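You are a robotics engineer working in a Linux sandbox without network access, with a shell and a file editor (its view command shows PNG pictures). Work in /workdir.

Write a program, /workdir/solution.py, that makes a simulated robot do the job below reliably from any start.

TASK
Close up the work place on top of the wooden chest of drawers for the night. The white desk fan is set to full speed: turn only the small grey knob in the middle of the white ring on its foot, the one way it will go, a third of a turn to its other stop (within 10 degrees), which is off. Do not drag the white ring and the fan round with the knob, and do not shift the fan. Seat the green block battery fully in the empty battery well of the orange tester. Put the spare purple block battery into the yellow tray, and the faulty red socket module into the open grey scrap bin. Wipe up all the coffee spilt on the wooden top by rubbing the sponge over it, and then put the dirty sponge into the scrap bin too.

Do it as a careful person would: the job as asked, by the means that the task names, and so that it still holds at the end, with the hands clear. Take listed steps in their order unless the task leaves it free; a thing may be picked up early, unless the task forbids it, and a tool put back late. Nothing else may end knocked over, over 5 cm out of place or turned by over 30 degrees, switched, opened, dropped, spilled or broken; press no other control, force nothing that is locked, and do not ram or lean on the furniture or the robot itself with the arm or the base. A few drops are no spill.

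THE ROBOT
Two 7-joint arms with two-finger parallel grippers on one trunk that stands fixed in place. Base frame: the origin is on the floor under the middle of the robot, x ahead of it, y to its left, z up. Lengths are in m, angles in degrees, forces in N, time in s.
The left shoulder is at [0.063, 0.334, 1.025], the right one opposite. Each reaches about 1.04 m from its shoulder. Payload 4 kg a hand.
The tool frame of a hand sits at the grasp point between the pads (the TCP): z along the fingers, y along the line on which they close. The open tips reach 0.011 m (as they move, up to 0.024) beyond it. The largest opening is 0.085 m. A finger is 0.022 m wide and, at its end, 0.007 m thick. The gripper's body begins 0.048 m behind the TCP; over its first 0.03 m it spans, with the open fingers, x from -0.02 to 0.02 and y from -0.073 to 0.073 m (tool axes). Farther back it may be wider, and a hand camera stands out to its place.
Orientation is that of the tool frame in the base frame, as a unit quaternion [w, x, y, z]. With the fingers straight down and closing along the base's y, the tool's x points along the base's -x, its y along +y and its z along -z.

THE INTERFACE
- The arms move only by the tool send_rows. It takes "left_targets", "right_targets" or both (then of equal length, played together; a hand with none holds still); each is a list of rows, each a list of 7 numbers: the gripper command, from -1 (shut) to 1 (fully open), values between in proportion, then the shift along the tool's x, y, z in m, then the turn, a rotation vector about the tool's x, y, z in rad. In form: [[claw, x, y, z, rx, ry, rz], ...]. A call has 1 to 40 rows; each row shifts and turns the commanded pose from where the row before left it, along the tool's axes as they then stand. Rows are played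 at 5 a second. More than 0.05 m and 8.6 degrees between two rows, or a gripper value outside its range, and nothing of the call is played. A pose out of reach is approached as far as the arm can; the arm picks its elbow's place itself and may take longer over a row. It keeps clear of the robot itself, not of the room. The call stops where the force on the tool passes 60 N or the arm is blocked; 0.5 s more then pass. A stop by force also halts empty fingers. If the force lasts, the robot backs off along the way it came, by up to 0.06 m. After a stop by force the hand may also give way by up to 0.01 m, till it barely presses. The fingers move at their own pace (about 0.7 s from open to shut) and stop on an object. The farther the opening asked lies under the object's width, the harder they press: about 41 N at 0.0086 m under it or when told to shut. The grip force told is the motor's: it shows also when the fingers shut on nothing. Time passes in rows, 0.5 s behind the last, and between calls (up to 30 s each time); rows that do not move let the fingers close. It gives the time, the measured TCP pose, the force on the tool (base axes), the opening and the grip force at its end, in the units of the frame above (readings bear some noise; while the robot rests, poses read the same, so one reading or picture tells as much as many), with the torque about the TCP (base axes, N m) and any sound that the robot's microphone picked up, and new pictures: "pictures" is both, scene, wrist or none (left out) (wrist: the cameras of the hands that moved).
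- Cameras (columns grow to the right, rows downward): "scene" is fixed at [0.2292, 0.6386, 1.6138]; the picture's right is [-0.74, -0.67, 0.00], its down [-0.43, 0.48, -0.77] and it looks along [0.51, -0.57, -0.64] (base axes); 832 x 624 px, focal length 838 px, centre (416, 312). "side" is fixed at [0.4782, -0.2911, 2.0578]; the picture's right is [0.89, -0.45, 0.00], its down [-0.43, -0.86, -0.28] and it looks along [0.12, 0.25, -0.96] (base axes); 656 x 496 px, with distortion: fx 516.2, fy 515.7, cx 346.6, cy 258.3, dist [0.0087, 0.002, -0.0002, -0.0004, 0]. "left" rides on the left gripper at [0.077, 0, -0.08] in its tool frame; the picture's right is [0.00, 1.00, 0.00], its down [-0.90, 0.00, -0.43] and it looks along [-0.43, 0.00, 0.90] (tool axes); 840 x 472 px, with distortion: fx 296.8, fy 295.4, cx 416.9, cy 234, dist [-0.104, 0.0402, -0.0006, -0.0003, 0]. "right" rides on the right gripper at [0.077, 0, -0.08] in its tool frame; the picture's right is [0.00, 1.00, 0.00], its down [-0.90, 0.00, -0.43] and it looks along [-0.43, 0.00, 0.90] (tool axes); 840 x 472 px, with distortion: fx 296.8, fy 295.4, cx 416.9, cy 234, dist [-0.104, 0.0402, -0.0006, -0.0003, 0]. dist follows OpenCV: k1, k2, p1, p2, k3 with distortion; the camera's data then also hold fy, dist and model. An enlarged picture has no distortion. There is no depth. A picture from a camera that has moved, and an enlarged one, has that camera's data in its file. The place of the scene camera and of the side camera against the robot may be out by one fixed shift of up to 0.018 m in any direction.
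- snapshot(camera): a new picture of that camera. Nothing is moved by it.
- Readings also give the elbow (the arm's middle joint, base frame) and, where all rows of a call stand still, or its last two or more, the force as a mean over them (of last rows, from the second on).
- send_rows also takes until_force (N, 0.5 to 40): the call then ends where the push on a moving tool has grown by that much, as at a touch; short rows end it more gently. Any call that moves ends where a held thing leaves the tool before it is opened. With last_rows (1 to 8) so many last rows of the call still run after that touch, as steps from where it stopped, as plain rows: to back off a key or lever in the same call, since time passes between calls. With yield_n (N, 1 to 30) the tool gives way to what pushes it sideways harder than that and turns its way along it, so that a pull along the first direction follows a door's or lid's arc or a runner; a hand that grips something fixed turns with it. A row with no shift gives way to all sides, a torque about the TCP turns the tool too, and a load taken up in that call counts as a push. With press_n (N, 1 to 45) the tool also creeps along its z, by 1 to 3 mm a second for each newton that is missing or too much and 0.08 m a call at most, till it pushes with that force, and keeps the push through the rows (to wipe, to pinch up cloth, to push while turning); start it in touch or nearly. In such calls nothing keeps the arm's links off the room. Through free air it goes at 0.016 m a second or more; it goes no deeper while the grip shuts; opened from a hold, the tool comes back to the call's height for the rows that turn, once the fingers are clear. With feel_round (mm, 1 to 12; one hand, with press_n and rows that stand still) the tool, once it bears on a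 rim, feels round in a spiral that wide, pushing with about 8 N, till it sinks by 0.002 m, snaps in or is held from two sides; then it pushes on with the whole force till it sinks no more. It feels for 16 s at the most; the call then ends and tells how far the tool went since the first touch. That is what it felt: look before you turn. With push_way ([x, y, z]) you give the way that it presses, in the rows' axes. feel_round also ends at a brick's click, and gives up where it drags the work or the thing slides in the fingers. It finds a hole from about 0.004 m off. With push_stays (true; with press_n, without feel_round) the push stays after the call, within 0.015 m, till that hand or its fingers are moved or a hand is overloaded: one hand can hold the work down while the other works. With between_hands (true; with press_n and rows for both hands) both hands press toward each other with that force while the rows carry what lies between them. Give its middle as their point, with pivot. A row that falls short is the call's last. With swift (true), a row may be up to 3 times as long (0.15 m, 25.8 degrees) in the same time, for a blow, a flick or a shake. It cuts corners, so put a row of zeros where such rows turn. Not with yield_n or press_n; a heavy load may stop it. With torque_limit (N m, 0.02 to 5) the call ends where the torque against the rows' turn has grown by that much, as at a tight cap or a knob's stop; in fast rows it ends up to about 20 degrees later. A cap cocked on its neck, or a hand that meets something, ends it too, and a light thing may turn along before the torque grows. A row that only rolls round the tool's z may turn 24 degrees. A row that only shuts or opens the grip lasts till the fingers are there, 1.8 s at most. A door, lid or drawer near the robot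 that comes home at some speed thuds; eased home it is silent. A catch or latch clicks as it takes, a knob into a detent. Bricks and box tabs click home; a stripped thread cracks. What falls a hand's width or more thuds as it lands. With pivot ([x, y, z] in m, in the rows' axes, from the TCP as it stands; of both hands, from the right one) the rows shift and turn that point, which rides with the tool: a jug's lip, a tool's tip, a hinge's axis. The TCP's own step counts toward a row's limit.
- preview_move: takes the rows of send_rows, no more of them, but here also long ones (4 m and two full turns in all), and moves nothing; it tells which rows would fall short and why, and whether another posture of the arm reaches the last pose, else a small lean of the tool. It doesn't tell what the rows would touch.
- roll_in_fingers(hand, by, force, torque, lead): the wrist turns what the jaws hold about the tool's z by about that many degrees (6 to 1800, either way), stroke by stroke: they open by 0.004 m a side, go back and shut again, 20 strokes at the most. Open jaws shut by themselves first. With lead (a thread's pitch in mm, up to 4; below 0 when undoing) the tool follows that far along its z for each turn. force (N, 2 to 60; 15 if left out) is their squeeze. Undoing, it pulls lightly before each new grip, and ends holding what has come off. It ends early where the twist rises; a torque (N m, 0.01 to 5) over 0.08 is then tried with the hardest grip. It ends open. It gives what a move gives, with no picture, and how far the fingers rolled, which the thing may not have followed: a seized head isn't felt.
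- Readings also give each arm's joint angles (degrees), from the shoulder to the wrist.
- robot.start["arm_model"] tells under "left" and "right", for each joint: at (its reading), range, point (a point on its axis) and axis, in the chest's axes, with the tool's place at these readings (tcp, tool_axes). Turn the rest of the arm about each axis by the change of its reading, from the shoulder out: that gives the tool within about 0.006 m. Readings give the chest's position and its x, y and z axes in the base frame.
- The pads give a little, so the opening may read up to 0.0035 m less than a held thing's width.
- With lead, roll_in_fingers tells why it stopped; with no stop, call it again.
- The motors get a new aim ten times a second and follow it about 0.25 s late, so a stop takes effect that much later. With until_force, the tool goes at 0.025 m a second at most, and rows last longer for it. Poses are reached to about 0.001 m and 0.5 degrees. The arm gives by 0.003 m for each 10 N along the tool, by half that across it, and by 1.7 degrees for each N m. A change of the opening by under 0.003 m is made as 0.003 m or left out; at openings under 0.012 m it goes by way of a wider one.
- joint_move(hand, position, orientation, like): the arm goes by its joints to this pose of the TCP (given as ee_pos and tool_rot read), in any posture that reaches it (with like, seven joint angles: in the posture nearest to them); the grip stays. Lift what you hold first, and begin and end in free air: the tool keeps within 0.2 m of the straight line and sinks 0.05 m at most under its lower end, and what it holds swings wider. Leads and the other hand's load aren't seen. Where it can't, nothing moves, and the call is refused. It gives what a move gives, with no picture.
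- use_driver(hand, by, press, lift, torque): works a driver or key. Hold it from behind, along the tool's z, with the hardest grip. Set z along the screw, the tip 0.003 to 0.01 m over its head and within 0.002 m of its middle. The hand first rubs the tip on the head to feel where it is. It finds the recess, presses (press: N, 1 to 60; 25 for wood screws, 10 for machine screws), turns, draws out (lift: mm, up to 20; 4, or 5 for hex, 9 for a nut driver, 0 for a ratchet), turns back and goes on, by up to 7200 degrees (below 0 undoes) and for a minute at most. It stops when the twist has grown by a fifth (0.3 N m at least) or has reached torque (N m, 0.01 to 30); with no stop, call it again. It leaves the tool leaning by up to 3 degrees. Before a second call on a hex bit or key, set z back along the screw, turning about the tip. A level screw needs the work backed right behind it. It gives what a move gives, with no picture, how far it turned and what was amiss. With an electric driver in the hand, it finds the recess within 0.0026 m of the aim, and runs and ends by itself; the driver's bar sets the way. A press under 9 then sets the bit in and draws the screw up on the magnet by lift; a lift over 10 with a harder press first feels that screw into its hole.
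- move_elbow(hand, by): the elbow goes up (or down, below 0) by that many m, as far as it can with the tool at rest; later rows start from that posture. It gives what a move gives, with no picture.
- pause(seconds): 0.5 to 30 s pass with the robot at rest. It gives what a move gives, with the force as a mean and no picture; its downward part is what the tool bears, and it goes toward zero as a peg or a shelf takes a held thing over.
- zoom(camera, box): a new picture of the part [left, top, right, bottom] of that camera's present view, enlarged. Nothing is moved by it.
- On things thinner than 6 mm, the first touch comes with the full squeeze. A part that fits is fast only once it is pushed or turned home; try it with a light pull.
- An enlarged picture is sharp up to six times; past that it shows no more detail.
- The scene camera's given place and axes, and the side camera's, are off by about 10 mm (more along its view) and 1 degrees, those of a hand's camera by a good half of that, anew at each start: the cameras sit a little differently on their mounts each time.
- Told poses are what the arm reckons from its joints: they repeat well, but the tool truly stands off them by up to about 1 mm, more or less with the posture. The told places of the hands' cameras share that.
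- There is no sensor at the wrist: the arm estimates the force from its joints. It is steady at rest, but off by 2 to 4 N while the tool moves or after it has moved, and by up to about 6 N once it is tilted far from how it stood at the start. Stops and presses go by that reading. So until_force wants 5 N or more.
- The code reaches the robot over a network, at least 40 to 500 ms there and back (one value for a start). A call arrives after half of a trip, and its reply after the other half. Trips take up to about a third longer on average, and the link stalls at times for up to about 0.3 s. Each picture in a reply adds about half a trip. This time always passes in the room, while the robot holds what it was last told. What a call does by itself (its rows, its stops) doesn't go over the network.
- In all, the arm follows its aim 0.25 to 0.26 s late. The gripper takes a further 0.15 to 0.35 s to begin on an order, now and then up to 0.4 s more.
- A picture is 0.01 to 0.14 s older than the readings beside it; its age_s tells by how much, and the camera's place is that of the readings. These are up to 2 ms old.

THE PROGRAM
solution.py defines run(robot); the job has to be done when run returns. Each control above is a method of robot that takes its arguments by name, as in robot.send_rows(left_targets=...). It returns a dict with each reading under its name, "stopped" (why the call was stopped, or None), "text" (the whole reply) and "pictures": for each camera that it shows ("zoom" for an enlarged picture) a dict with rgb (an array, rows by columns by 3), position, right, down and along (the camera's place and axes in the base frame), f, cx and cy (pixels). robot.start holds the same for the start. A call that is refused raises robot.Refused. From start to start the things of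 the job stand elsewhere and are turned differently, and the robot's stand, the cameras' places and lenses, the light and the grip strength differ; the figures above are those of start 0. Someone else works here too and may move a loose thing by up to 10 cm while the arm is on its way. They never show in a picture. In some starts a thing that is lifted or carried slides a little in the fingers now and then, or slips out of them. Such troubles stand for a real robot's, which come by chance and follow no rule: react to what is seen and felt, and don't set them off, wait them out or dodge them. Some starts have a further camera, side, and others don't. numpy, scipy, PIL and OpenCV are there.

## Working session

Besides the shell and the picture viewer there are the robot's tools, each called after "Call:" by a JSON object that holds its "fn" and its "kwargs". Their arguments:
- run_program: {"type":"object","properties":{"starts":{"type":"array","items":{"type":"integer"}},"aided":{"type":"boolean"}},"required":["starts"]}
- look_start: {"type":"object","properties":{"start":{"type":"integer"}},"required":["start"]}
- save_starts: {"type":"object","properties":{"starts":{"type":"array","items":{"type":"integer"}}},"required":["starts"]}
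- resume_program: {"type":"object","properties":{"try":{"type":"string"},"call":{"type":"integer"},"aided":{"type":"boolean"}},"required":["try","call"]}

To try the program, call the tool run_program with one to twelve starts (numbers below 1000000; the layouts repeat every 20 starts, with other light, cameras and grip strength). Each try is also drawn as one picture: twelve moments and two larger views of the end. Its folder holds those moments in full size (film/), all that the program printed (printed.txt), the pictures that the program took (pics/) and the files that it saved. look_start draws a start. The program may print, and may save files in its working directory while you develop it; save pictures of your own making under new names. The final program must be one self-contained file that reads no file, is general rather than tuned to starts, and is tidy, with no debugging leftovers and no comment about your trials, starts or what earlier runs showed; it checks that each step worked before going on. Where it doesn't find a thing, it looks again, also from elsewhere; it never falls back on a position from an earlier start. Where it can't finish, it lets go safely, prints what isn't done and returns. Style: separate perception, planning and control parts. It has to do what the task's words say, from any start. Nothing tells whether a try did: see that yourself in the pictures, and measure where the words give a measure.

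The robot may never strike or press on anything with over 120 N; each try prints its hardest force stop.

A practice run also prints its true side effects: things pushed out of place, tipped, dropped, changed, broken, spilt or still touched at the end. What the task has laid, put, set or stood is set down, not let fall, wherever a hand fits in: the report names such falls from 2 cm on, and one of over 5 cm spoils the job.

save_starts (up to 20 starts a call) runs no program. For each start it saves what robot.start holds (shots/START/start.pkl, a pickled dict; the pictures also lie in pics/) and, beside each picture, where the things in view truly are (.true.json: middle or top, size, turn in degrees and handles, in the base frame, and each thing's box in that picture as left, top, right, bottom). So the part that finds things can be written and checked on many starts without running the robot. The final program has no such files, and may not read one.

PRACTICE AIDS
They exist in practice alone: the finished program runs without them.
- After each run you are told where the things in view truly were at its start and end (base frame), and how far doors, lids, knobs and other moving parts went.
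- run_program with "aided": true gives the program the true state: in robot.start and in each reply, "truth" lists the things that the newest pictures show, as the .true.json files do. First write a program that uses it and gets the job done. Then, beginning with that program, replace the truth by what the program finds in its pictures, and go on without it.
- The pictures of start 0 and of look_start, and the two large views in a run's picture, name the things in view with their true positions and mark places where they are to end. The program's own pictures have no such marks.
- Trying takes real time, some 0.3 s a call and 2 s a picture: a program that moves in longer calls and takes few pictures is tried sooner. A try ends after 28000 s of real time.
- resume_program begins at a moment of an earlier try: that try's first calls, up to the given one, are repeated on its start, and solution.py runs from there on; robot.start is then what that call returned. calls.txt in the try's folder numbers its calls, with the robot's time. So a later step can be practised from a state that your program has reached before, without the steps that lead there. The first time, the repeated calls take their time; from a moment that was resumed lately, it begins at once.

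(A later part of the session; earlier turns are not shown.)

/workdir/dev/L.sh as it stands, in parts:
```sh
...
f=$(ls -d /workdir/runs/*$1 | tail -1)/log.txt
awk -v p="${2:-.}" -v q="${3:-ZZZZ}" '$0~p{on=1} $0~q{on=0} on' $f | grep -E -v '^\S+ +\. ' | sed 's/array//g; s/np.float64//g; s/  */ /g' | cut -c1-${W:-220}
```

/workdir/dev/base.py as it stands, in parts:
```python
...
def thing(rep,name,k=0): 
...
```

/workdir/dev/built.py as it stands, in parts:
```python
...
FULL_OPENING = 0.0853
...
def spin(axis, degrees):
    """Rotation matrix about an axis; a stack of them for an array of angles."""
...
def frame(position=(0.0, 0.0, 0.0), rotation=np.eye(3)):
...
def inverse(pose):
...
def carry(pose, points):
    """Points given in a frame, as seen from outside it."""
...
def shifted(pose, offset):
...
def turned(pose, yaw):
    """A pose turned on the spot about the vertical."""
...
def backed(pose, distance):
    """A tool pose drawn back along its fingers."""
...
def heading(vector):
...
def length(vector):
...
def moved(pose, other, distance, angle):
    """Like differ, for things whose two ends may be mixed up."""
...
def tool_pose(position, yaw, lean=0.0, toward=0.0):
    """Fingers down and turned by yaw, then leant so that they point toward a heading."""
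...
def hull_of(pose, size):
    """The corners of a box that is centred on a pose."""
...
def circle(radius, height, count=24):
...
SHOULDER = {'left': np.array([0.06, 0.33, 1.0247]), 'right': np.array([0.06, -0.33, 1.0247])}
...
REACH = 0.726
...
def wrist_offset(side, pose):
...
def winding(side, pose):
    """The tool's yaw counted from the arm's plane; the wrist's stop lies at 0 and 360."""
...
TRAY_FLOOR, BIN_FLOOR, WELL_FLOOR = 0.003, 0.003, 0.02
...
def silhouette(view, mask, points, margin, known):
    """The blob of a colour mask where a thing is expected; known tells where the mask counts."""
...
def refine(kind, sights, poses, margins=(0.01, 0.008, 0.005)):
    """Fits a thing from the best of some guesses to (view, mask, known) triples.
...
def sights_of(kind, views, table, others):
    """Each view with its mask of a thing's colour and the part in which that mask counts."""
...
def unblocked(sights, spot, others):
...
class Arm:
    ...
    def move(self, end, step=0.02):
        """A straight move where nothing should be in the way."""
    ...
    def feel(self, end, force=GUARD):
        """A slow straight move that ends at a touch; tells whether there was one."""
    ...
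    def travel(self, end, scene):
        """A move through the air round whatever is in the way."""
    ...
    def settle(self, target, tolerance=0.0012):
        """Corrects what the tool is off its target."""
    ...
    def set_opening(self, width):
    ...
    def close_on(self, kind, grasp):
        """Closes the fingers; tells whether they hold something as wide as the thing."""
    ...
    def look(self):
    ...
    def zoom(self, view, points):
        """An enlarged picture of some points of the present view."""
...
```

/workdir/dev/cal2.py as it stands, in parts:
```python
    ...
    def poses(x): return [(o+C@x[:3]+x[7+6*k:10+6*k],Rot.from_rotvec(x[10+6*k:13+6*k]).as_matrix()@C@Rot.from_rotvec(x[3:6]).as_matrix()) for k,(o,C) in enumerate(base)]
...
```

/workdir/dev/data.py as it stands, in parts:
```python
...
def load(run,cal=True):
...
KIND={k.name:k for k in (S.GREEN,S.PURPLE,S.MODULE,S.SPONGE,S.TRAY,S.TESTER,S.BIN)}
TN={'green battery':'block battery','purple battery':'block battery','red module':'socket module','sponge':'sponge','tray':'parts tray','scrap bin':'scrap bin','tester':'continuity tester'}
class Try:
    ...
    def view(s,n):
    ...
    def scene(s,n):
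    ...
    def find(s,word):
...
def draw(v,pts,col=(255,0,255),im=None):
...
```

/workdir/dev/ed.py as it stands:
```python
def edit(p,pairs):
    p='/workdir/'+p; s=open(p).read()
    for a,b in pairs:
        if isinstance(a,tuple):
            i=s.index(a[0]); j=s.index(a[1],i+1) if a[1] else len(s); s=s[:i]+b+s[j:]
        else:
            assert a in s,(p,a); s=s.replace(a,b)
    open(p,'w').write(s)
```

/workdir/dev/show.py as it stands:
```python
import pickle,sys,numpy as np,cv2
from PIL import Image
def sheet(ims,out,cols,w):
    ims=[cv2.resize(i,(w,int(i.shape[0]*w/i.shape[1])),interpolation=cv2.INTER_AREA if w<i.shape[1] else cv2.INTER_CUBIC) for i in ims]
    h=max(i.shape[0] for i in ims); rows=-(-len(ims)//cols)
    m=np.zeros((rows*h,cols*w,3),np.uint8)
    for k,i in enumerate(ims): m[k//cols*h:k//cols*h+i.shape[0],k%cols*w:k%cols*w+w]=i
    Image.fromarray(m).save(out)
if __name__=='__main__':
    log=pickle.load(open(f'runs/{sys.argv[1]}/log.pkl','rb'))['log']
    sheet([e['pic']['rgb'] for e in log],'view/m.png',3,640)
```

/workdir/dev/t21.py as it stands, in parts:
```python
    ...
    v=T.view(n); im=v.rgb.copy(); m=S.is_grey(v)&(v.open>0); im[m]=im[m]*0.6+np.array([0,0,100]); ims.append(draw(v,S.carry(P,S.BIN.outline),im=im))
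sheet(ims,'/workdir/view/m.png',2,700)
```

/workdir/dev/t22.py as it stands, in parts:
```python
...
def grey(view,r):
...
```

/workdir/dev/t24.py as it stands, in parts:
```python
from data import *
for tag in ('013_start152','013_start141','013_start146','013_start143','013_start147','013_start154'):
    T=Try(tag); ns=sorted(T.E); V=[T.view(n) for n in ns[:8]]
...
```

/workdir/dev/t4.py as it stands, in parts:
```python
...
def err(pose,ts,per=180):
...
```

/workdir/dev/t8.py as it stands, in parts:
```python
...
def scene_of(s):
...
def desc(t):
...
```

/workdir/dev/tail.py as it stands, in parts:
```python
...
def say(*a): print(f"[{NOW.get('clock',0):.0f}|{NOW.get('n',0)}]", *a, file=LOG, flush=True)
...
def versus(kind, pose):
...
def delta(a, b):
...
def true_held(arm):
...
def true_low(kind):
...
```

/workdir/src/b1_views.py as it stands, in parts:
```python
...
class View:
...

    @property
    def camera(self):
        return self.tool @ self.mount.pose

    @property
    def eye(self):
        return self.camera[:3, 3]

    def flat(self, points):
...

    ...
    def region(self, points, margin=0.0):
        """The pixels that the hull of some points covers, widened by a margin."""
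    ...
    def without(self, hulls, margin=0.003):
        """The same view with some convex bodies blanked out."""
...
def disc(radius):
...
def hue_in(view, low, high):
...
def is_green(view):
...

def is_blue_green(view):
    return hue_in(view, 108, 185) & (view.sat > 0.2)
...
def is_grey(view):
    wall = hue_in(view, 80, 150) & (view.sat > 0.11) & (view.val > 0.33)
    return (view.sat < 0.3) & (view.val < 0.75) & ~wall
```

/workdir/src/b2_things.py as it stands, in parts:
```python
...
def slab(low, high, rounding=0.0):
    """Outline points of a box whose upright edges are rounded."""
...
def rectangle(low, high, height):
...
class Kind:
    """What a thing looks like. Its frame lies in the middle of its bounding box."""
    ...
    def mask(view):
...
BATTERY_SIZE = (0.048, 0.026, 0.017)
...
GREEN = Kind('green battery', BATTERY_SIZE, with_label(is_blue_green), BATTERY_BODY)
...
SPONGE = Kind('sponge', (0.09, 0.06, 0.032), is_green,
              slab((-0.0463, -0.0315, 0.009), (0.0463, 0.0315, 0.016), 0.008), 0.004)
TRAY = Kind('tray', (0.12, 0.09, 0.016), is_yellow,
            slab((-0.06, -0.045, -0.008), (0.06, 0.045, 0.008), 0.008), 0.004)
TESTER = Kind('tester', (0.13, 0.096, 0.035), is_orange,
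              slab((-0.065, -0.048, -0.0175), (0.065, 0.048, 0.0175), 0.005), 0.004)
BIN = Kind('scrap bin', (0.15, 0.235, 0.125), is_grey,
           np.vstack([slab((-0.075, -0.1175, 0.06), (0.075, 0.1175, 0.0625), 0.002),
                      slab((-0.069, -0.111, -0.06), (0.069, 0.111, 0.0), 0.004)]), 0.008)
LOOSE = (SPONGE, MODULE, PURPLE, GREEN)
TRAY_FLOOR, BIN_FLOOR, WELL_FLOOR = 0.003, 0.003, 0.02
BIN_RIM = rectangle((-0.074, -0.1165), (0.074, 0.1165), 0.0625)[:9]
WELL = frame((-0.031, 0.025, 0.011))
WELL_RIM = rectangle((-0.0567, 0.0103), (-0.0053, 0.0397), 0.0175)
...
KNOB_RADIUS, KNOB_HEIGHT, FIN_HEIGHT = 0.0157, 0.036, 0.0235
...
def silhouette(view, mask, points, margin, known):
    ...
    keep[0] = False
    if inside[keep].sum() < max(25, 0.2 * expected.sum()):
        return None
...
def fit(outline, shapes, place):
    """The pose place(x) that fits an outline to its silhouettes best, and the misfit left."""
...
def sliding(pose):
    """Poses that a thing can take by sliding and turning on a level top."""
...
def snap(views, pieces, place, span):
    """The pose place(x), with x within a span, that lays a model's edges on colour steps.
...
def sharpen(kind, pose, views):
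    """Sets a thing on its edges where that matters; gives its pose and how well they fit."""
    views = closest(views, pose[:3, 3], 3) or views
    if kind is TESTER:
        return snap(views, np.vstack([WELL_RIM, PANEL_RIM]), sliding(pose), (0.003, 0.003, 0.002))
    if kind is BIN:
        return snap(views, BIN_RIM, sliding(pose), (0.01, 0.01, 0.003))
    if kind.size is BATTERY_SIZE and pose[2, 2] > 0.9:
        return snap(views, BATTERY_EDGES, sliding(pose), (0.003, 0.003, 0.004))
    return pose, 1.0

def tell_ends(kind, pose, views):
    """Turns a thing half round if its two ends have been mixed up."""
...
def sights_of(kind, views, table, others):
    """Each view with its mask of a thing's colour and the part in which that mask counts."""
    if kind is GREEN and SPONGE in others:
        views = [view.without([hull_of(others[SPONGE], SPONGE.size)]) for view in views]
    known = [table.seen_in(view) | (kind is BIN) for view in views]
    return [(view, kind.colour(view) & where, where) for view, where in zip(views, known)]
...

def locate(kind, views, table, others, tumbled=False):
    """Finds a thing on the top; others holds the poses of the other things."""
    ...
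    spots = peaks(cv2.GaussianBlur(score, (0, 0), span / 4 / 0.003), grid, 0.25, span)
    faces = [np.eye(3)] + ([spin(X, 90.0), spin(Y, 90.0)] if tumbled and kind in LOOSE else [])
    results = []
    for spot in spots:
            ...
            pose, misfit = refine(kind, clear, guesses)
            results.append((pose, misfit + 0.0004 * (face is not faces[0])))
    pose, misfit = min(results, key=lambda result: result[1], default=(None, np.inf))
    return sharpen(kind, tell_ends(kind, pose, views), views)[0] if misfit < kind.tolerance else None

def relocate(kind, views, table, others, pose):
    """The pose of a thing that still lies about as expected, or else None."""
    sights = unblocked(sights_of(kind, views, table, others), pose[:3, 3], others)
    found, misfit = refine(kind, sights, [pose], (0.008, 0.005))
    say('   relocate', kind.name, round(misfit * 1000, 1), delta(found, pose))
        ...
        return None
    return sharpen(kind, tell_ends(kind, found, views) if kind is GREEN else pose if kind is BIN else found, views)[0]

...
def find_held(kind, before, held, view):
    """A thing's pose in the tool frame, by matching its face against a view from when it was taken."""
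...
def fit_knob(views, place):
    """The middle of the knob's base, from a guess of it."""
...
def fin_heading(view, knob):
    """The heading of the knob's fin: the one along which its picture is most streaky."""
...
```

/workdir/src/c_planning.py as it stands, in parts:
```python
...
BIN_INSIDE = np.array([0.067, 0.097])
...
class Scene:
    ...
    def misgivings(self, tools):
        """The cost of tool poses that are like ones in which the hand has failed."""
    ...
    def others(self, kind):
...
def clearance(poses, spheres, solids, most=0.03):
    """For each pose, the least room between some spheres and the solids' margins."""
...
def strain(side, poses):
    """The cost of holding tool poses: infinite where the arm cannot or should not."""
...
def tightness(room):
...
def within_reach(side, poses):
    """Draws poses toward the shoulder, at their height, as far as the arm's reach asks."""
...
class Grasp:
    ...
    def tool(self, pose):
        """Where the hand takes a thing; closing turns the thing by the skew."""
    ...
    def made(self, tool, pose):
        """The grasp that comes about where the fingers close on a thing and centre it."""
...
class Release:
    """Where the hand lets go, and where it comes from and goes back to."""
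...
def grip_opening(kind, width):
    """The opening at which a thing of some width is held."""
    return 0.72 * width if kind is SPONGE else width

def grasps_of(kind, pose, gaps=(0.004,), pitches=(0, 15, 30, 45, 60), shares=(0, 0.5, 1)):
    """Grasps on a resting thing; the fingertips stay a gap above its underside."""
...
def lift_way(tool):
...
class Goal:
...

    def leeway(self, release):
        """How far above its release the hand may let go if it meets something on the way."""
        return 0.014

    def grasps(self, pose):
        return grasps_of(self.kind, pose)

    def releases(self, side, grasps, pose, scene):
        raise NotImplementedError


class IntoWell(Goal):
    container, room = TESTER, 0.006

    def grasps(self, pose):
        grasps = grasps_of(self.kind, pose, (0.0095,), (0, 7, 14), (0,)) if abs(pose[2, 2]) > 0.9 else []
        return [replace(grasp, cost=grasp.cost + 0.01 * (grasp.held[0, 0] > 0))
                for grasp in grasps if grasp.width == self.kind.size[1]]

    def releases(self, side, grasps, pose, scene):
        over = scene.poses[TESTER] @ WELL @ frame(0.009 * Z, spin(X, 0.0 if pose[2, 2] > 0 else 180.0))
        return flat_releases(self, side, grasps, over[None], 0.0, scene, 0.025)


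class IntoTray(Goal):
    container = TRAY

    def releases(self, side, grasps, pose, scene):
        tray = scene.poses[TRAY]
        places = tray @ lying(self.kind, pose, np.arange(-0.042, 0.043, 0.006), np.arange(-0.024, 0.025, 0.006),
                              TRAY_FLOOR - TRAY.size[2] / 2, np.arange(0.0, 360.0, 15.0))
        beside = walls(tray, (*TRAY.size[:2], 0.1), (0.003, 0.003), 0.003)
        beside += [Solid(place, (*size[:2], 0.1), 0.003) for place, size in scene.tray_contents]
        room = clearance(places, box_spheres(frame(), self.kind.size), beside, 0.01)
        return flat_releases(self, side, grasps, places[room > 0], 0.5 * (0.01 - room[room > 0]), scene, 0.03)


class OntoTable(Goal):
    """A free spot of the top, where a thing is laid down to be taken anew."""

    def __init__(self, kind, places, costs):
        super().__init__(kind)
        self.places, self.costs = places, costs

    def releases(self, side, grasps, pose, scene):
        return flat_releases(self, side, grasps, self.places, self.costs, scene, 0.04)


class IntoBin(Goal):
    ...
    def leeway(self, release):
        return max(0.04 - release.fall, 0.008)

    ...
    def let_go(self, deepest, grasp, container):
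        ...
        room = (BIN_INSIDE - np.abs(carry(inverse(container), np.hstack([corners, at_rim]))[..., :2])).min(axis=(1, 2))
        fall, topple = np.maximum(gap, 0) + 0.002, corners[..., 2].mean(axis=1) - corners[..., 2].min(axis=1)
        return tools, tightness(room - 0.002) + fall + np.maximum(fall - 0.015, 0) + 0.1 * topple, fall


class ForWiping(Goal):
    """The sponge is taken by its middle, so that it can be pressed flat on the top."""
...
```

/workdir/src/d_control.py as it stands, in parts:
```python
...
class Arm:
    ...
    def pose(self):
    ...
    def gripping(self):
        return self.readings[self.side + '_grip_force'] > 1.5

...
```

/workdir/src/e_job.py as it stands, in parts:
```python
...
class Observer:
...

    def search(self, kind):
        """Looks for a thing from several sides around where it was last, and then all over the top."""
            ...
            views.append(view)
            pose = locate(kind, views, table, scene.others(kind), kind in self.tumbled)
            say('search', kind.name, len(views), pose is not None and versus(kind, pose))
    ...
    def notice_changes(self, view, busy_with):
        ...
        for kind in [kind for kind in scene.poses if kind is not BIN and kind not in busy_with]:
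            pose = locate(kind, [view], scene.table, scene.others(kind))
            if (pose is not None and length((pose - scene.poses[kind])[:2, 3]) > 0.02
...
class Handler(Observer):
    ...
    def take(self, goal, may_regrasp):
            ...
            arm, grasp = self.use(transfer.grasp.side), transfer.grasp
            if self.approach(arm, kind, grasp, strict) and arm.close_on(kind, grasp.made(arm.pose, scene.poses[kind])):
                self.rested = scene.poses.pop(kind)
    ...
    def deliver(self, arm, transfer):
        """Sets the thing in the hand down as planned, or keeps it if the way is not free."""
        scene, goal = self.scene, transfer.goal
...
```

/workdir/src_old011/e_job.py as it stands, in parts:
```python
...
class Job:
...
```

```bash
cd /workdir && for s in 141 152; do grep -B7 -m1 ' probe' runs/013_start$s/log.txt | sed 's/array//g; s/np.float64//g; s/  */ /g' | cut -c1-200; done; for s in 141 143 147 152 154; do awk '/wipe up/{on=1} on' runs/013_start$s/log.txt | sed 's/\] / /g' | awk '$2=="plan"{print "\n"$3,$4,$5,$6,$7} $2=="."{for(i=6;i<=NF;i++) if($i ~ /^0\.04[0-9]*$/ && $(i+1) ~ /^[0-9.]+$/ && i>15) printf "%s ", $(i+1)}'; done
```

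```text
[230|154] . send r 6 [ 0.7045 -0.1629 0.9254] [ 11 49 -10 54 11 70 -21] [2.5, -0.7, -1.4] 0.0 19.5 
[231|155] . send r 1 [ 0.7052 -0.1632 0.9264] [ 11 50 -11 53 11 71 -20] [2.7, -0.7, -1.3] 0.0 19.5 
[233|156] . send r 8 [ 0.7058 -0.1626 0.9027] [ 11 51 -10 55 11 67 -21] [-0.2, -1.1, 7.5] 0.0 15.2 
[235|157] . send r 4 [ 0.7057 -0.1629 0.9267] [ 11 50 -10 52 11 71 -20] [2.1, 0.1, -1.4] 0.0 19.0 
[236|158] . send r 6 [ 0.6729 -0.1632 0.9264] [ 11 45 -10 62 10 66 -22] [1.6, 0.0, -0.9] 0.0 19.6 
[239|159] . send r 8 [ 0.6735 -0.1628 0.9028] [ 11 46 -10 65 11 62 -22] [-0.1, -1.4, 8.3] 0.0 15.2 
[240|160] . send r 4 [ 0.6733 -0.1633 0.9269] [ 11 45 -12 62 12 66 -22] [1.7, -1.1, 0.0] 0.0 19.6 
[240|161] probe [-8. -8.] {'centre': [0.68, -0.164, 0.868], 'yaw': -180.0, 'tilt': 0, 'foot_top_z': [0.86, 0.877]}
[166|103] . send r 1 [ 0.6803 -0.1658 0.9298] [ 11 47 -11 58 10 69 -21] [-0.9, -2.3, -1.8] 0.0 23.3 
[167|104] . send r 6 [ 0.7049 -0.1656 0.9254] [ 11 49 -10 54 10 70 -20] [-0.2, -0.7, 1.0] 0.0 23.5 
[170|105] . send r 8 [ 0.706 -0.1655 0.9023] [ 10 51 -11 56 12 66 -21] [-5.3, -0.1, 8.5] 0.0 20.1 
[171|106] . send r 4 [ 0.7051 -0.1656 0.926 ] [ 11 49 -11 54 11 70 -21] [-2.7, -1.3, -0.4] 0.0 23.6 
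[173|107] . send r 6 [ 0.6728 -0.1658 0.9253] [ 11 45 -11 63 11 65 -22] [-2.4, -1.1, 1.4] 0.0 23.5 
[175|108] . send r 8 [ 0.6737 -0.1656 0.9022] [ 11 46 -11 65 11 62 -22] [-4.0, -3.1, 9.0] 0.0 20.4 
[176|109] . send r 4 [ 0.673 -0.166 0.9255] [ 11 45 -11 63 11 65 -22] [-1.7, -1.4, -0.5] 0.0 23.6 
[176|110] probe [-8. -8.] {'centre': [0.68, -0.165, 0.868], 'yaw': -180.0, 'tilt': 0, 'foot_top_z': [0.86, 0.877]}

sponge ForWiping left w60 p24
6.6 3.9 4.0 3.8 4.1 6.5 6.8 5.7 4.1 4.5 6.6 6.0 5.4 4.3 4.5 6.6 5.9 6.3 4.4 4.3 
on OntoTable left w60 p24
3.9 4.2 4.2 5.8 
sponge IntoBin left w60 p60
7.4 6.0 6.0 6.0 5.8 6.0 5.4 5.4 5.8 
sponge ForWiping left w60 p0
6.5 5.0 6.0 5.9 7.7 7.5 7.2 5.9 5.5 8.0 8.3 8.1 5.8 5.6 7.1 7.7 7.3 5.5 5.6 6.0 
on OntoTable left w60 p0
5.9 5.4 7.6 
sponge IntoBin left w60 p60
4.1 2.7 3.1 2.5 2.7 3.2 
sponge ForWiping left w60 p12

sponge ForWiping left w60 p12
6.6 4.2 5.0 5.5 7.5 6.2 7.0 5.1 5.1 5.0 7.4 7.0 7.3 5.0 5.2 6.6 7.0 7.3 5.4 5.4 4.5 
on OntoTable left w60 p12
5.5 5.3 4.8 6.4 
sponge IntoBin left w60 p60
7.9 6.6 7.0 6.7 6.6 6.9 6.8 6.0 6.5 7.5 8.0 
sponge ForWiping left w60 p0
6.4 5.1 5.5 5.7 5.6 7.5 7.5 7.4 5.7 5.5 7.5 7.4 7.1 5.4 5.6 7.9 7.1 7.3 5.5 5.2 
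on OntoTable left w60 p0
5.3 5.5 5.3 5.3 7.8 
sponge IntoBin left w60 p75
1.9 1.7 2.0 2.2 2.5 1.8 1.1 
sponge ForWiping left w60 p12
7.1 5.4 5.9 5.5 5.3 5.6 7.4 6.8 6.9 5.4 6.0 7.6 7.0 7.5 5.6 5.4 7.7 7.2 7.3 5.3 5.6 
on OntoTable left w60 p12
5.4 6.1 5.1 7.3 
sponge IntoBin left w60 p88

sponge IntoBin left w60 p88
3.1 2.9 2.5 2.4 2.5 2.4 2.9 3.7 
```

```bash
cd /workdir/dev && python3 - <<'EOF'
from ed import edit
edit('src/b1_views.py',[('''    return (view.sat < 0.3) & (view.val < 0.75) & ~wall''','''    grey = (view.sat < 0.3) & (view.val < 0.75) & ~wall
    return cv2.morphologyEx(grey.astype(np.uint8), cv2.MORPH_OPEN, disc(2)) > 0''')])
edit('src/b2_things.py',[
("BIN_RIM = rectangle((-0.074, -0.1165), (0.074, 0.1165), 0.0625)[:9]\n",""),
('''    if kind is BIN:
        return snap(views, BIN_RIM, sliding(pose), (0.01, 0.01, 0.003))
''',''),
('''    if kind is BIN:
        return max(pose, turned(pose, 180.0), key=lambda end: sharpen(kind, end, views)[1])
''',''),
('''"""Sets a thing on its edges where that matters; gives its pose and how well they fit."""''','''"""Sets a thing on its edges where that matters."""'''),
("(0.003, 0.003, 0.002))\n","(0.003, 0.003, 0.002))[0]\n"),
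("(0.003, 0.003, 0.004))\n    return pose, 1.0","(0.003, 0.003, 0.004))[0]\n    return pose"),
("max(25, 0.2 * expected.sum())","max(25, 0.1 * expected.sum(), 0.2 * shown[expected].sum())"),
('''            results.append((pose, misfit + 0.0004 * (face is not faces[0])))
''','''            misfit += 0.01 * hollowness(kind, pose, clear) if kind is BIN else 0.0004 * (face is not faces[0])
            results.append((pose, misfit))
'''),
("views), views)[0] if misfit","views), views) if misfit"),
("    return sharpen(kind, tell_ends(kind, found, views) if kind is GREEN else pose if kind is BIN else found, views)[0]",
 "    return pose if kind is BIN else sharpen(kind, tell_ends(kind, found, views) if kind is GREEN else found, views)"),
("def locate(kind,",'''def hollowness(kind, pose, sights):
    """The share of a thing's outline in which the views do not show its colour."""
    shown = [mask[view.region(carry(pose, kind.outline)) & (view.open > 0)] for view, mask, _ in sights]
    return 1 - np.concatenate(shown + [[False]]).mean()


def locate(kind,'''),
])
edit('src/c_planning.py',[("return 0.72 * width if","return 0.62 * width if"),
('''        fall, topple = np.maximum(gap, 0) + 0.002, corners[..., 2].mean(axis=1) - corners[..., 2].min(axis=1)
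        return tools, tightness(room - 0.002) + fall + np.maximum(fall - 0.015, 0) + 0.1 * topple, fall''',
'''        fall = corners[..., 2].mean(axis=1) - floor - min(self.kind.size) / 2
        return tools, tightness(room - 0.002) + 0.5 * fall + 1.5 * np.maximum(fall - 0.015, 0), fall''')])
edit('src/d_control.py',[("_grip_force'] > 1.5","_grip_force'] > 0.7")])
EOF
cat > t25.py <<'EOF'
from t8 import *
def run(s,kinds=(S.MODULE,S.SPONGE)):
    sc=scene_of(s); o=[]
    for k in (S.GREEN,S.PURPLE): del sc.poses[k]
    for kind in kinds:
        t0=time.time(); goal=S.IntoBin(kind); t=S.plan_transfer(goal,sc.poses[kind],sc); x=''
        if t and t.goal is not goal:
            sc.poses[kind]=t.release.pose@t.grasp.held; x='*'+t.grasp.side[0]+' '; t=S.plan_transfer(goal,sc.poses[kind],sc,None,False)
        b=sc.poses[S.BIN]
        if t:
            P=t.release.pose@t.grasp.held; x+=desc(t)+f" tilt{np.degrees(np.arccos(abs(P[2,2]))):.0f} span{S.length(S.wrist_offset(t.grasp.side,t.release.pose))*1000:.0f} wind{S.winding(t.grasp.side,t.release.pose):.0f} tcp{((t.release.pose-b)[:3,3]*1000).round()}"
        o.append(x+f' {time.time()-t0:.0f}s'); del sc.poses[kind]
    print(s,b[:2,3].round(3),round(S.heading(b[:,0])),' | '.join(o),flush=True)
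if __name__=='__main__':
    for s in map(int,sys.argv[1:]): run(s)
EOF
ls ../shots; (python3 t25.py 6 14 3 12 > /tmp/a.txt & python3 t25.py 10 19 2 7 > /tmp/b.txt; wait; cat /tmp/a.txt /tmp/b.txt)
```

```text
0
1
10
11
12
13
14
15
16
17
18
19
2
3
4
5
6
7
8
9
6 [0.956 0.163] 177 *r l w22 p60 L42 c99 f54 tilt18 span725 wind175 tcp[ 4. -4. 29.] 1s | *l l w60 p88 L48 c140 f68 tilt40 span693 wind157 tcp[-22. -16.  64.] 1s
14 [0.95  0.277] -11 l w22 p60 L37 c77 f41 tilt23 span725 wind173 tcp[ 9. 23. 17.] 1s | *l l w60 p88 L38 c71 f34 tilt51 span713 wind170 tcp[-7. 20. 35.] 1s
3 [0.917 0.126] 179 l w45 p60 L36 c81 f42 tilt24 span723 wind198 tcp[ 5. 13. 12.] 1s | *l l w60 p88 L37 c65 f31 tilt51 span705 wind197 tcp[-10.  11.  33.] 2s
12 [0.92  0.144] 0 *r l w22 p60 L33 c55 f32 tilt27 span724 wind189 tcp[ 1.  6. 10.] 2s | *l l w60 p75 L33 c66 f34 tilt45 span725 wind192 tcp[-13. -18.  34.] 1s
10 [0.93 0.21] 180 l w22 p60 L34 c63 f35 tilt27 span724 wind193 tcp[ 3.  8. 13.] 1s | *l l w60 p75 L34 c65 f33 tilt43 span713 wind184 tcp[-13.  15.  32.] 1s
19 [0.908 0.217] -5 l w22 p45 L32 c71 f35 tilt15 span714 wind172 tcp[-3.  5. 10.] 1s | *l l w60 p60 L28 c54 f30 tilt33 span725 wind180 tcp[-6.  5. 11.] 2s
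2 [0.916 0.137] 4 l w22 p60 L34 c59 f34 tilt29 span719 wind194 tcp[ 0. 10. 12.] 2s | l w60 p60 L30 c81 f43 tilt34 span724 wind195 tcp[-21.   9.  33.] 1s
7 [0.903 0.165] -170 l w22 p0 L30 c62 f38 tilt30 span722 wind200 tcp[ -1. -20.   4.] 2s | *l l w60 p60 L30 c60 f34 tilt40 span724 wind188 tcp[-20.  -4.  26.] 2s
```

```bash
cd /workdir/dev && python3 - <<'EOF'
from ed import edit
edit('src/c_planning.py',[(('''    def releases(self, side, grasps, pose, scene):
        """Slides the hand in''','class ForWiping'),'''    def releases(self, side, grasps, pose, scene):
        """Lowers the hand in many stances, then in more stances around the best of them."""
        random, solids, container = np.random.default_rng(0), scene.solids([self.kind, 'fan']), scene.poses[BIN]
        azimuth = heading(container[:3, 3] - SHOULDER[side])
        releases = [None] * len(grasps)
        for width in {grasp.width for grasp in grasps}:
            group = [k for k, grasp in enumerate(grasps) if grasp.width == width]
            spheres = working_spheres(self.kind, width, self.room)
            stances = random.uniform((-0.06, -0.085, 0, 0, azimuth - 50), (0.06, 0.085, 360, 55, azimuth + 50), (6000, 5))
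            for scatter in (1.0, 0.7, 0.4, 0.2, 0.1, 0.0):
                stances, deepest, efforts = self.lower(side, stances, spheres, solids, container)
                if not len(stances):
                    break
                seeds = []
                for k in group:
                    tools, entries, costs, falls = self.let_go(side, deepest, grasps[k], container)
                    costs += efforts + scene.misgivings(tools)
                    n = costs.argmin()
                    if costs[n] < (releases[k].cost if releases[k] else np.inf):
                        releases[k] = Release(tools[n], entries[n], costs[n], falls[n])
                    seeds += [(costs[m] + grasps[k].cost, m) for m in np.argsort(costs)[:2]]
                chosen = stances[list(dict.fromkeys(m for _, m in sorted(seeds)))[:24]]
                noise = random.normal(0, scatter, (30, len(chosen), 5)) * (0.01, 0.02, 15, 5, 12)
                stances = np.vstack([chosen, *(chosen + noise)])
        return releases

    @staticmethod
    def lower(side, stances, spheres, solids, container):
        """How deep the hand gets in each stance: x and y in the bin, yaw, lean and its heading."""
        tools = tool_pose(carry(container, np.pad(stances[:, :2], ((0, 0), (0, 1)))), *stances[:, 2:].T)
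        usable = np.isfinite(strain(side, shifted(tools, -0.03 * Z)))
        stances, tools = stances[usable], shifted(tools[usable], 0.1 * Z)
        moving, steps = np.arange(len(tools)), np.zeros(len(tools))
        for _ in range(14):
            room = clearance(tools[moving], spheres, solids, 0.04)
            moving, room = moving[room > 0.0005], room[room > 0.0005]
            tools[moving, 2, 3] -= np.maximum(room, 0.002)
            steps[moving] += 1
        effort = np.where(steps > 0, strain(side, tools), np.inf)
        return stances[np.isfinite(effort)], tools[np.isfinite(effort)], effort[np.isfinite(effort)]

    def let_go(self, side, deepest, grasp, container):
        """For each stance: the poses to let go in and to come from, the cost, and how far the thing sinks."""
        floor, rim = container[2, 3] - BIN.size[2] / 2 + BIN_FLOOR, container[2, 3] + BIN.size[2] / 2
        lowest = hull_of(deepest @ grasp.held, self.kind.size)[..., 2:].min(axis=1)
        tools = shifted(deepest, np.maximum(floor + 0.002 - lowest, 0) * Z)
        entries = within_reach(side, shifted(deepest, (rim + 0.02 - lowest) * Z))
        corners, way = hull_of(tools @ grasp.held, self.kind.size), (entries - tools)[:, None, :3, 3]
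        at_rim = corners + np.maximum(rim - corners[..., 2:], 0) / np.maximum(way[..., 2:], 1e-3) * way
        room = (BIN_INSIDE - np.abs(carry(inverse(container), np.hstack([corners, at_rim]))[..., :2])).min(axis=(1, 2))
        fall = corners[..., 2].mean(axis=1) - floor - min(self.kind.size) / 2
        cost = tightness(room - 0.002) + 0.5 * fall + 1.5 * np.maximum(fall - 0.015, 0)
        return tools, entries, np.where(length(wrist_offset(side, tools)) < REACH, cost, np.inf), fall


''')])
EOF
(python3 t25.py 6 14 3 12 > /tmp/a.txt & python3 t25.py 10 19 2 7 > /tmp/b.txt; wait; cat /tmp/a.txt /tmp/b.txt); python3 -c "
import pickle
s=pickle.load(open('/workdir/shots/0/start.pkl','rb'))
for j in s['arm_model']['left']['joints'] if 'joints' in s['arm_model']['left'] else s['arm_model']['left']: print(j['range'] if isinstance(j,dict) else j,end=' ')"
```

```text
6 [0.956 0.163] 177 *r l w22 p30 L41 c54 f32 tilt71 span725 wind186 tcp[ 8. 14. 11.] 1s | l w60 p0 L48 c45 f31 tilt48 span705 wind191 tcp[13. 17. 21.] 2s
14 [0.95  0.277] -11 l w22 p30 L38 c47 f29 tilt68 span719 wind181 tcp[ 1. -6.  8.] 1s | l w60 p0 L44 c41 f29 tilt44 span698 wind172 tcp[ 8. -9. 18.] 2s
3 [0.917 0.126] 179 *r l w22 p30 L35 c38 f25 tilt65 span724 wind21 tcp[9. 3. 4.] 2s | l w60 p0 L43 c40 f28 tilt43 span693 wind193 tcp[ 9.  9. 17.] 2s
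12 [0.92  0.144] 0 *r l w22 p30 L35 c38 f25 tilt63 span725 wind27 tcp[12. 13.  3.] 2s | l w60 p0 L42 c40 f28 tilt42 span694 wind193 tcp[ 9.  5. 17.] 2s
10 [0.93 0.21] 180 l w22 p30 L36 c42 f27 tilt66 span725 wind22 tcp[ 13. -30.   5.] 1s | l w60 p0 L42 c39 f28 tilt42 span688 wind188 tcp[ 5. 18. 17.] 2s
19 [0.908 0.217] -5 l w22 p45 L27 c35 f16 tilt18 span726 wind179 tcp[-2. 15. -7.] 1s | l w60 p45 L30 c33 f25 tilt16 span715 wind183 tcp[-2. -5. -4.] 2s
2 [0.916 0.137] 4 l w22 p30 L34 c33 f22 tilt64 span724 wind199 tcp[ 0. 25.  1.] 2s | l w60 p0 L43 c42 f29 tilt43 span686 wind197 tcp[ 5. 10. 18.] 2s
7 [0.903 0.165] -170 l w22 p15 L28 c32 f21 tilt14 span724 wind25 tcp[-3. 17. -7.] 2s | l w60 p15 L29 c37 f27 tilt15 span721 wind202 tcp[-2. -0. -5.] 2s
at range point axis slides tcp tool_axes 
```

```bash
cd /workdir/dev && python3 - <<'EOF'
from ed import edit
edit('src/c_planning.py',[(('''    def grasps(self, pose):
        flat = grasps_of(self.kind, pose, (0.011,)''','''    def leeway(self, release):
        return max('''),'')])
EOF
(python3 t25.py 0 1 2 3 4 5 6 7 8 9 > /tmp/a.txt & python3 t25.py 10 11 12 13 14 15 16 17 18 19 > /tmp/b.txt; wait; cat /tmp/a.txt /tmp/b.txt | sed 's/span[0-9]* //g'); python3 -c "
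import pickle
s=pickle.load(open('/workdir/shots/0/start.pkl','rb'))
print(s['arm_model']['left']['range'])"
```

```text
0 [0.868 0.187] -162 l w22 p15 L29 c8 f8 tilt22 wind204 tcp[ 27.   7. -24.] 1s | l w60 p30 L23 c13 f15 tilt14 wind211 tcp[-14.   4. -12.] 1s
1 [0.865 0.096] 105 l w22 p30 L34 c5 f5 tilt17 wind161 tcp[ 17. -13. -25.] 1s | l w60 p30 L39 c11 f14 tilt26 wind261 tcp[ 21.   5. -17.] 1s
2 [0.916 0.137] 4 l w22 p30 L34 c33 f22 tilt64 wind199 tcp[ 0. 25.  1.] 2s | l w60 p0 L43 c42 f29 tilt43 wind197 tcp[ 5. 10. 18.] 2s
3 [0.917 0.126] 179 *r l w22 p30 L35 c38 f25 tilt65 wind21 tcp[9. 3. 4.] 2s | l w60 p0 L43 c40 f28 tilt43 wind193 tcp[ 9.  9. 17.] 2s
4 [0.865 0.145] -98 l w22 p30 L31 c5 f4 tilt8 wind145 tcp[ 13. -16. -26.] 1s | l w60 p30 L34 c8 f11 tilt18 wind232 tcp[ 21.  -0. -20.] 1s
5 [0.85  0.251] -25 l w22 p30 L29 c4 f2 tilt1 wind215 tcp[ 24.  -1. -27.] 2s | l w60 p30 L20 c10 f11 tilt10 wind154 tcp[-19.  -8. -15.] 1s
6 [0.956 0.163] 177 *r l w22 p30 L41 c54 f32 tilt71 wind186 tcp[ 8. 14. 11.] 1s | l w60 p0 L48 c45 f31 tilt48 wind191 tcp[13. 17. 21.] 2s
7 [0.903 0.165] -170 l w22 p15 L28 c32 f21 tilt14 wind25 tcp[-3. 17. -7.] 2s | l w60 p15 L29 c37 f27 tilt15 wind202 tcp[-2. -0. -5.] 2s
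8 [0.868 0.157] -81 l w45 p30 L29 c15 f6 tilt10 wind156 tcp[ 13.  -9. -25.] 0s | l w60 p30 L32 c9 f12 tilt17 wind157 tcp[ 23.   3. -18.] 1s
9 [0.828 0.271] -176 l w22 p30 L30 c4 f2 tilt0 wind136 tcp[ 26. -52. -27.] 2s | l w60 p15 L19 c7 f5 tilt4 wind186 tcp[ 22.  20. -24.] 1s
10 [0.93 0.21] 180 l w22 p30 L36 c42 f27 tilt66 wind22 tcp[ 13. -30.   5.] 1s | l w60 p0 L42 c39 f28 tilt42 wind188 tcp[ 5. 18. 17.] 2s
11 [0.88  0.132] 174 l w22 p15 L27 c16 f15 tilt42 wind185 tcp[ -7. -17.  -7.] 1s | l w60 p45 L25 c21 f17 tilt20 wind190 tcp[-11.  -6.  -5.] 2s
12 [0.92  0.144] 0 *r l w22 p30 L35 c38 f25 tilt63 wind27 tcp[12. 13.  3.] 2s | l w60 p0 L42 c40 f28 tilt42 wind193 tcp[ 9.  5. 17.] 2s
13 [0.868 0.231] -6 l w22 p15 L26 c9 f8 tilt25 wind230 tcp[ 23. -27. -23.] 1s | l w60 p30 L21 c13 f12 tilt10 wind182 tcp[-13. -12. -14.] 1s
14 [0.95  0.277] -11 l w22 p30 L38 c47 f29 tilt68 wind181 tcp[ 1. -6.  8.] 1s | l w60 p0 L44 c41 f29 tilt44 wind172 tcp[ 8. -9. 18.] 2s
15 [0.849 0.175] -13 l w22 p15 L23 c7 f5 tilt18 wind228 tcp[ 24. -12. -25.] 2s | l w60 p30 L20 c10 f11 tilt10 wind174 tcp[-10.  15. -15.] 1s
16 [0.892 0.216] 3 *r l w22 p45 L23 c15 f13 tilt25 wind190 tcp[ -9.  -2. -12.] 2s | l w60 p30 L23 c20 f16 tilt7 wind191 tcp[-11.   9. -11.] 2s
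17 [0.884 0.142] -173 l w22 p15 L27 c16 f15 tilt42 wind27 tcp[-5. 23. -8.] 1s | l w60 p30 L24 c22 f17 tilt7 wind201 tcp[ -9.   8. -10.] 2s
18 [0.815 0.131] 1 l w45 p30 L16 c20 f11 tilt43 wind31 tcp[-10.  17. -20.] 3s | l w60 p15 L18 c9 f14 tilt4 wind201 tcp[-13.   2. -17.] 2s
19 [0.908 0.217] -5 l w22 p45 L27 c35 f16 tilt18 wind179 tcp[-2. 15. -7.] 1s | l w60 p45 L30 c33 f25 tilt16 wind183 tcp[-2. -5. -4.] 2s
[[-175.0, 175.0], [-126.0, 126.0], [-175.0, 175.0], [2.0, 145.0], [-175.0, 175.0], [-117.0, 117.0], [-175.0, 175.0]]
```

```bash
cd /workdir/dev && python3 - <<'EOF'
from ed import edit
edit('src/b1_views.py',[('''def is_blue_green(view):''','''def is_foam(view):
    return hue_in(view, 42, 75) & (view.sat > 0.55) | is_green(view)


def is_blue_green(view):''')])
edit('src/b2_things.py',[
('''TRAY = Kind(''','''OVERTURNED_SPONGE = replace(SPONGE, colour=is_foam, outline=slab((-0.046, -0.031, -0.016), (0.046, 0.031, 0.016), 0.008))
TRAY = Kind('''),
('''    if kind is GREEN and SPONGE in others:
        views = [view.without([hull_of(others[SPONGE], SPONGE.size)]) for view in views]
''','''    alike = {GREEN: SPONGE, OVERTURNED_SPONGE: TRAY}.get(kind)
    if alike in others:
        views = [view.without([hull_of(others[alike], alike.size)]) for view in views]
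'''),
('''    faces = [np.eye(3)] + ([spin(X, 90.0), spin(Y, 90.0)] if tumbled and kind in LOOSE else [])
''','''    faces = [spin(X, 180.0 * (kind is OVERTURNED_SPONGE))]
    if tumbled and kind is not SPONGE:
        faces += [spin(X, 90.0), spin(Y, 90.0)]
'''),
('''    return sharpen(kind, tell_ends(kind, pose, views), views) if misfit < kind.tolerance else None
''','''    if misfit < kind.tolerance:
        return sharpen(kind, tell_ends(kind, pose, views), views)
    return locate(OVERTURNED_SPONGE, views, table, others, True) if tumbled and kind is SPONGE else None
'''),
('''    """The pose of a thing that still lies about as expected, or else None."""
''','''    """The pose of a thing that still lies about as expected, or else None."""
    kind = OVERTURNED_SPONGE if kind is SPONGE and pose[2, 2] < 0.9 else kind
'''),
])
edit('src/c_planning.py',[
('''        over = scene.poses[TESTER] @ WELL @ frame(0.009 * Z, spin(X, 0.0 if pose[2, 2] > 0 else 180.0))
        return flat_releases(self, side, grasps, over[None], 0.0, scene, 0.025)
''','''        rises = np.arange(0.007, 0.012, 0.0005)
        places = scene.poses[TESTER] @ WELL @ frame(rises[:, None] * Z, spin(X, 180.0 * (pose[2, 2] < 0)))
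        return flat_releases(self, side, grasps, places, 0.9 * (rises - 0.009), scene, 0.025)


def way_into_well(well, place, sideways):
    """Poses of the battery that dip its flat end into the well, push it to the wall and level it."""
    edge = frame(np.array(BATTERY_SIZE) * (0.5, 0, -0.5))
    rim, flip = TESTER.size[2] - WELL_FLOOR, frame(rotation=well[:3, :3].T @ place[:3, :3])
    stages = [(-0.0025, rim + 0.004, 7.0), (-0.0025, rim - 0.003, 7.0), (0.003, rim - 0.003, 7.0),
              (0.003, (place - well)[2, 3], 0.0)]
    return [well @ edge @ frame((ahead, sideways, rise), spin(Y, tilt)) @ inverse(edge) @ flip
            for ahead, rise, tilt in stages]
'''),
("max(0.04 - release.fall, 0.008)","max(0.042 - release.fall, 0.006)"),
('''    @property
    def cost(self):
        return self.grasp.cost + self.release.cost
''','''    @property
    def cost(self):
        return self.grasp.cost + self.release.cost

    @property
    def place(self):
        return self.release.pose @ self.grasp.held
'''),
])
edit('src/e_job.py',[
('''    def search(self, kind):''','''    def find(self, kind, views):
        scene = self.scene
        views = [view.without([hull_of(*box) for box in scene.clutter]) for view in views]
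        return locate(kind, views, scene.table, scene.others(kind), kind in self.tumbled)

    def search(self, kind):'''),
("pose = locate(kind, views, table, scene.others(kind), kind in self.tumbled)","pose = self.find(kind, views)"),
("pose = locate(kind, [view], scene.table, scene.others(kind))","pose = self.find(kind, [view])"),
(('''            if self.approach(arm, kind, grasp, strict) and''','''            say('MISSED\''''),'''            if self.approach(arm, kind, grasp, strict) and self.pick(arm, kind, grasp.made(arm.pose, scene.poses[kind])):
                return arm, transfer
'''),
('''    @staticmethod
    def look_at_load(arm):''','''    def pick(self, arm, kind, grasp):
        """Closes the fingers and lifts what is between them; tells whether it is the thing."""
        if not arm.close_on(kind, grasp):
            return False
        self.rested = self.scene.poses.pop(kind)
        self.last_seen[kind] = self.rested[:3, 3]
        if kind is GREEN:
            self.close_up = self.look_at_load(arm), grasp.held
        arm.move(shifted(arm.aim, 0.012 * Z), 0.006)
        arm.move(within_reach(arm.side, shifted(arm.aim, 0.03 * lift_way(arm.aim))), 0.01)
        return True

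    def check_hold(self, arm):
        """Notes how far the green battery has slid in the fingers."""
        arm.grasp = replace(arm.grasp, held=find_held(GREEN, *self.close_up, self.look_at_load(arm)))
        say('held', true_held(arm))

    @staticmethod
    def look_at_load(arm):'''),
(('''    def line_up(self''','''    def lost(self'''),'''    def line_up(self, arm, transfer):
        """Looks at the goal from above; gives the transfer as it then fits, or None."""
        scene, goal = self.scene, transfer.goal
        arm.travel(within_reach(arm.side, backed(transfer.release.entry, goal.stand_off)), scene)
        view = arm.look()
        changed = self.notice_changes(view, [goal.container])
        if goal.container is None:
            return None if changed else transfer
        planned = scene.poses[goal.container]
        if not self.update(goal.container, view):
            if moved(self.search(goal.container), planned, 0.012, 6.0):
                return None
        elif goal.container is TESTER:
            top = hull_of(scene.poses[TESTER], TESTER.size)[1::2]
            scene.poses[TESTER] = sharpen(TESTER, scene.poses[TESTER], [arm.zoom(view, top)])
            say('zoomed', versus(TESTER, scene.poses[TESTER]))
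        if goal.container is TESTER:
            self.check_hold(arm)
        elif not changed and not moved(scene.poses[goal.container], planned, 0.004, 2.0):
            return transfer
        return next(iter(transfers(goal, [arm.grasp], self.rested, scene)), None)

    def deliver(self, arm, transfer):
        """Sets the thing in the hand down as planned, or keeps it if the way is not free."""
        transfer = self.line_up(arm, transfer)
        if transfer is None:
            return
        scene, goal, release = self.scene, transfer.goal, transfer.release
        arm.travel(release.entry, scene)
        if goal.container is TESTER:
            arrived = self.enter_well(arm, transfer.place)
        else:
            arm.feel(release.pose)
            arrived = arm.pose[2, 3] - release.pose[2, 3] < goal.leeway(release)
        say('release', arrived, delta(arm.pose, release.pose), 'fall', round(release.fall * 1000), true_low(goal.kind))
        if arrived:
            scene.poses[goal.kind] = transfer.place
            arm.let_go(goal.room)
        else:
            scene.shunned.append(release.pose)
        arm.move(release.entry, 0.015)
        say('after', true_low(goal.kind))

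    def enter_well(self, arm, place):
        """Brings the battery into the mouth of the well; tells whether both its ends are in."""
        tester = self.scene.poses[TESTER]
        for sideways in (0.0, 0.002, -0.002, 0.0035, -0.0035):
            above, *way = way_into_well(tester @ WELL, place, sideways) @ inverse(arm.grasp.held)
            arm.feel(above)
            arm.settle(above, 0.0005)
            for pose in way:
                if arm.feel(pose):
                    break
            self.check_hold(arm)
            underside = np.sort(hull_of(arm.pose @ arm.grasp.held, GREEN.size)[:, 2])[:4]
            say('well', sideways, delta(arm.pose, way[-1]), (underside - tester[2, 3] - TESTER.size[2] / 2) * 1000)
            if underside.max() < tester[2, 3] + TESTER.size[2] / 2 - 0.002:
                return True
            arm.move(shifted(arm.aim, 0.016 * Z), 0.006)
        return False

'''),
(('''            knob = fit_knob([arm.zoom''','''            if self.full_speed is None'''),'''            view = arm.zoom(arm.look(), centre + circle(0.03, 0.0))
            knob = fit_knob([view], centre)
            if knob is None:
                continue
            centre, fin = knob, fin_heading(view, knob)
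'''),
("arm.set_opening(2 * KNOB_RADIUS - 0.002)","arm.set_opening(2 * KNOB_RADIUS - 0.0025)"),
(('''    def seated(self''','''    def store_spare'''),'''    def seated(self, kind):
        """Presses on both ends of the battery; takes it out again if it stands proud."""
        scene = self.scene
        well = scene.poses[TESTER] @ WELL
        if length((self.need(kind) - well)[:2, 3]) > 0.012:
            return False
        side, touches = plan_touches(carry(well, [(x, 0, kind.size[2] / 2) for x in (-0.016, 0.016)]), scene)
        arm = self.use(side)
        arm.withdraw(scene.table)
        arm.set_opening(0.0)
        heights = np.array([self.probe(arm, touch) for touch in touches])
        say('probe', heights * 1000, true_low(GREEN))
        arm.withdraw(scene.table)
        arm.set_opening(FULL_OPENING)
        scene.poses[kind] = well
        if np.abs(heights).max() < 0.003 and np.ptp(heights) < 0.002:
            return True
        if heights.max() < 0 or not self.pull_out(kind, well, heights):
            self.tumbled.add(kind)
            self.search(kind)
        return False

    def probe(self, arm, touch):
        """Presses down with the fingertips; gives how much too high they stop."""
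        above = shifted(touch, 0.022 * Z)
        arm.travel(above, self.scene)
        arm.feel(shifted(touch, -0.008 * Z))
        height = arm.pose[2, 3] - touch[2, 3]
        arm.move(above, 0.008)
        return height

    def pull_out(self, kind, well, heights):
        """Takes a battery that sticks askew in the well by its raised end, and lays it down."""
        slope = np.degrees(np.arctan2(heights[0] - heights[1], 0.032))
        end = well @ frame((-0.01 * np.sign(slope), 0.0, 0.008))
        for grasp in ways_to_take(kind, end, IntoWell(kind).grasps(end), self.scene)[:1]:
            arm = self.use(grasp.side)
            arm.set_opening(grasp.width + grasp.room)
            arm.travel(shifted(grasp.tool(end), 0.025 * Z), self.scene)
            arm.feel(shifted(grasp.tool(end), -0.0015 * Z))
            if self.pick(arm, kind, replace(grasp, held=inverse(arm.pose) @ well @ frame(heights.mean() * Z, spin(Y, slope)))):
                self.free_hands()
                return True
            arm.set_opening(grasp.width + grasp.room)
            arm.withdraw(self.scene.table)
        return False

'''),
('''        self.tumbled.add(kind)

    def bring''','''        self.tumbled.add(kind)

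    def bring'''),
])
EOF
cat > t26.py <<'EOF'
from data import *
from t4 import err
for tag in ('013_start141','013_start143','013_start146','013_start147','013_start152','013_start154'):
    T=Try(tag); o=[]
    for n in T.find('relocate tester'):
        if n not in T.E: continue
        v=T.view(n); sc=T.scene(n); p=S.relocate(S.TESTER,[v],T.table,sc.others(S.TESTER),sc.poses[S.TESTER]); o.append(err(p,T.E[n]['truth']['continuity tester']))
    for n in T.find('relocate scrap'):
        if n not in T.E: continue
        v=T.view(n); sc=T.scene(n); o.append(S.relocate(S.BIN,[v],T.table,sc.others(S.BIN),sc.poses[S.BIN]) is not None)
    ns=sorted(T.E); V=[T.view(n) for n in ns[:8]]; sc=T.scene(ns[8])
    o.append('SP '+err(S.locate(S.OVERTURNED_SPONGE,V,T.table,sc.others(S.SPONGE),True),T.E[ns[7]]['truth']['sponge']))
    o.append('BIN '+err(S.locate(S.BIN,V,T.table,{}),T.E[ns[7]]['truth']['scrap bin']))
    print(tag,o)
EOF
python3 t26.py; ./make.sh
```

```text
013_start141 [' 0.9  1.1  0.3', True, False, 'SP -0.3  1.0 -0.3!!', 'BIN -1.0  0.6 -0.0!!']
013_start143 ['none', True, True, 'SP  0.8  0.2 -1.5!!', 'BIN -0.0 -1.6 -0.2']
013_start146 ['none', 'none', False, True, True, 'SP -0.1  0.3  0.2!!', 'BIN -1.6 -1.4 -0.1!!']
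013_start147 [' 1.3 -1.5 -0.4!!', True, True, 'SP  1.0  1.6  1.1!!', 'BIN  0.4 -1.3  0.3']
013_start152 ['none', True, True, 'SP  0.1  0.7  1.4!!', 'BIN -1.2  0.3  0.9!!']
013_start154 ['none', True, True, 'SP -0.4  0.9 -0.0!!', 'BIN -2.4  1.0 -0.7']
2402 solution.py
```

```bash
cd /workdir/dev && cat > t27.py <<'EOF'
from data import *
ims=[]
for tag,w,i,kind in (('013_start143','relocate tester',0,S.TESTER),('013_start152','relocate tester',0,S.TESTER),('013_start154','relocate tester',0,S.TESTER),('013_start141','relocate scrap',1,S.BIN)):
    T=Try(tag); n=T.find(w)[i]; v=T.view(n); sc=T.scene(n); pose=sc.poses[kind]
    (v2,m,k),=S.unblocked(S.sights_of(kind,[v],T.table,sc.others(kind)),pose[:3,3],sc.others(kind))
    sh=S.silhouette(v2,m,S.carry(pose,kind.outline),.008,k); e=v.region(S.carry(pose,kind.outline))
    print(tag,e.sum(),(e&(v2.open>0)).sum(),(e&m&(v2.open>0)).sum(),sh and ((~sh.cut).sum(),sh.overlong.sum()),S.refine(kind,[(v2,m,k)],[pose],(.008,.005))[1])
    im=v.rgb.copy(); im[v2.open==0]//=3; im[m]=im[m]*.5+[0,0,120]; ims.append(draw(v,S.carry(pose,kind.outline),im=im))
sheet(ims,'/workdir/view/m.png',2,780)
EOF
python3 t27.py
```

```text
013_start143 20022 8656 3299 (np.int64(36), np.int64(0)) 0.004129114685986673
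013_start152 22865 10771 4109 (np.int64(36), np.int64(0)) 0.004430536582805419
013_start154 21820 10521 4048 (np.int64(35), np.int64(0)) 0.004131337372352506
013_start141 62598 39703 29625 (np.int64(24), np.int64(8)) 0.007402905239652563
```

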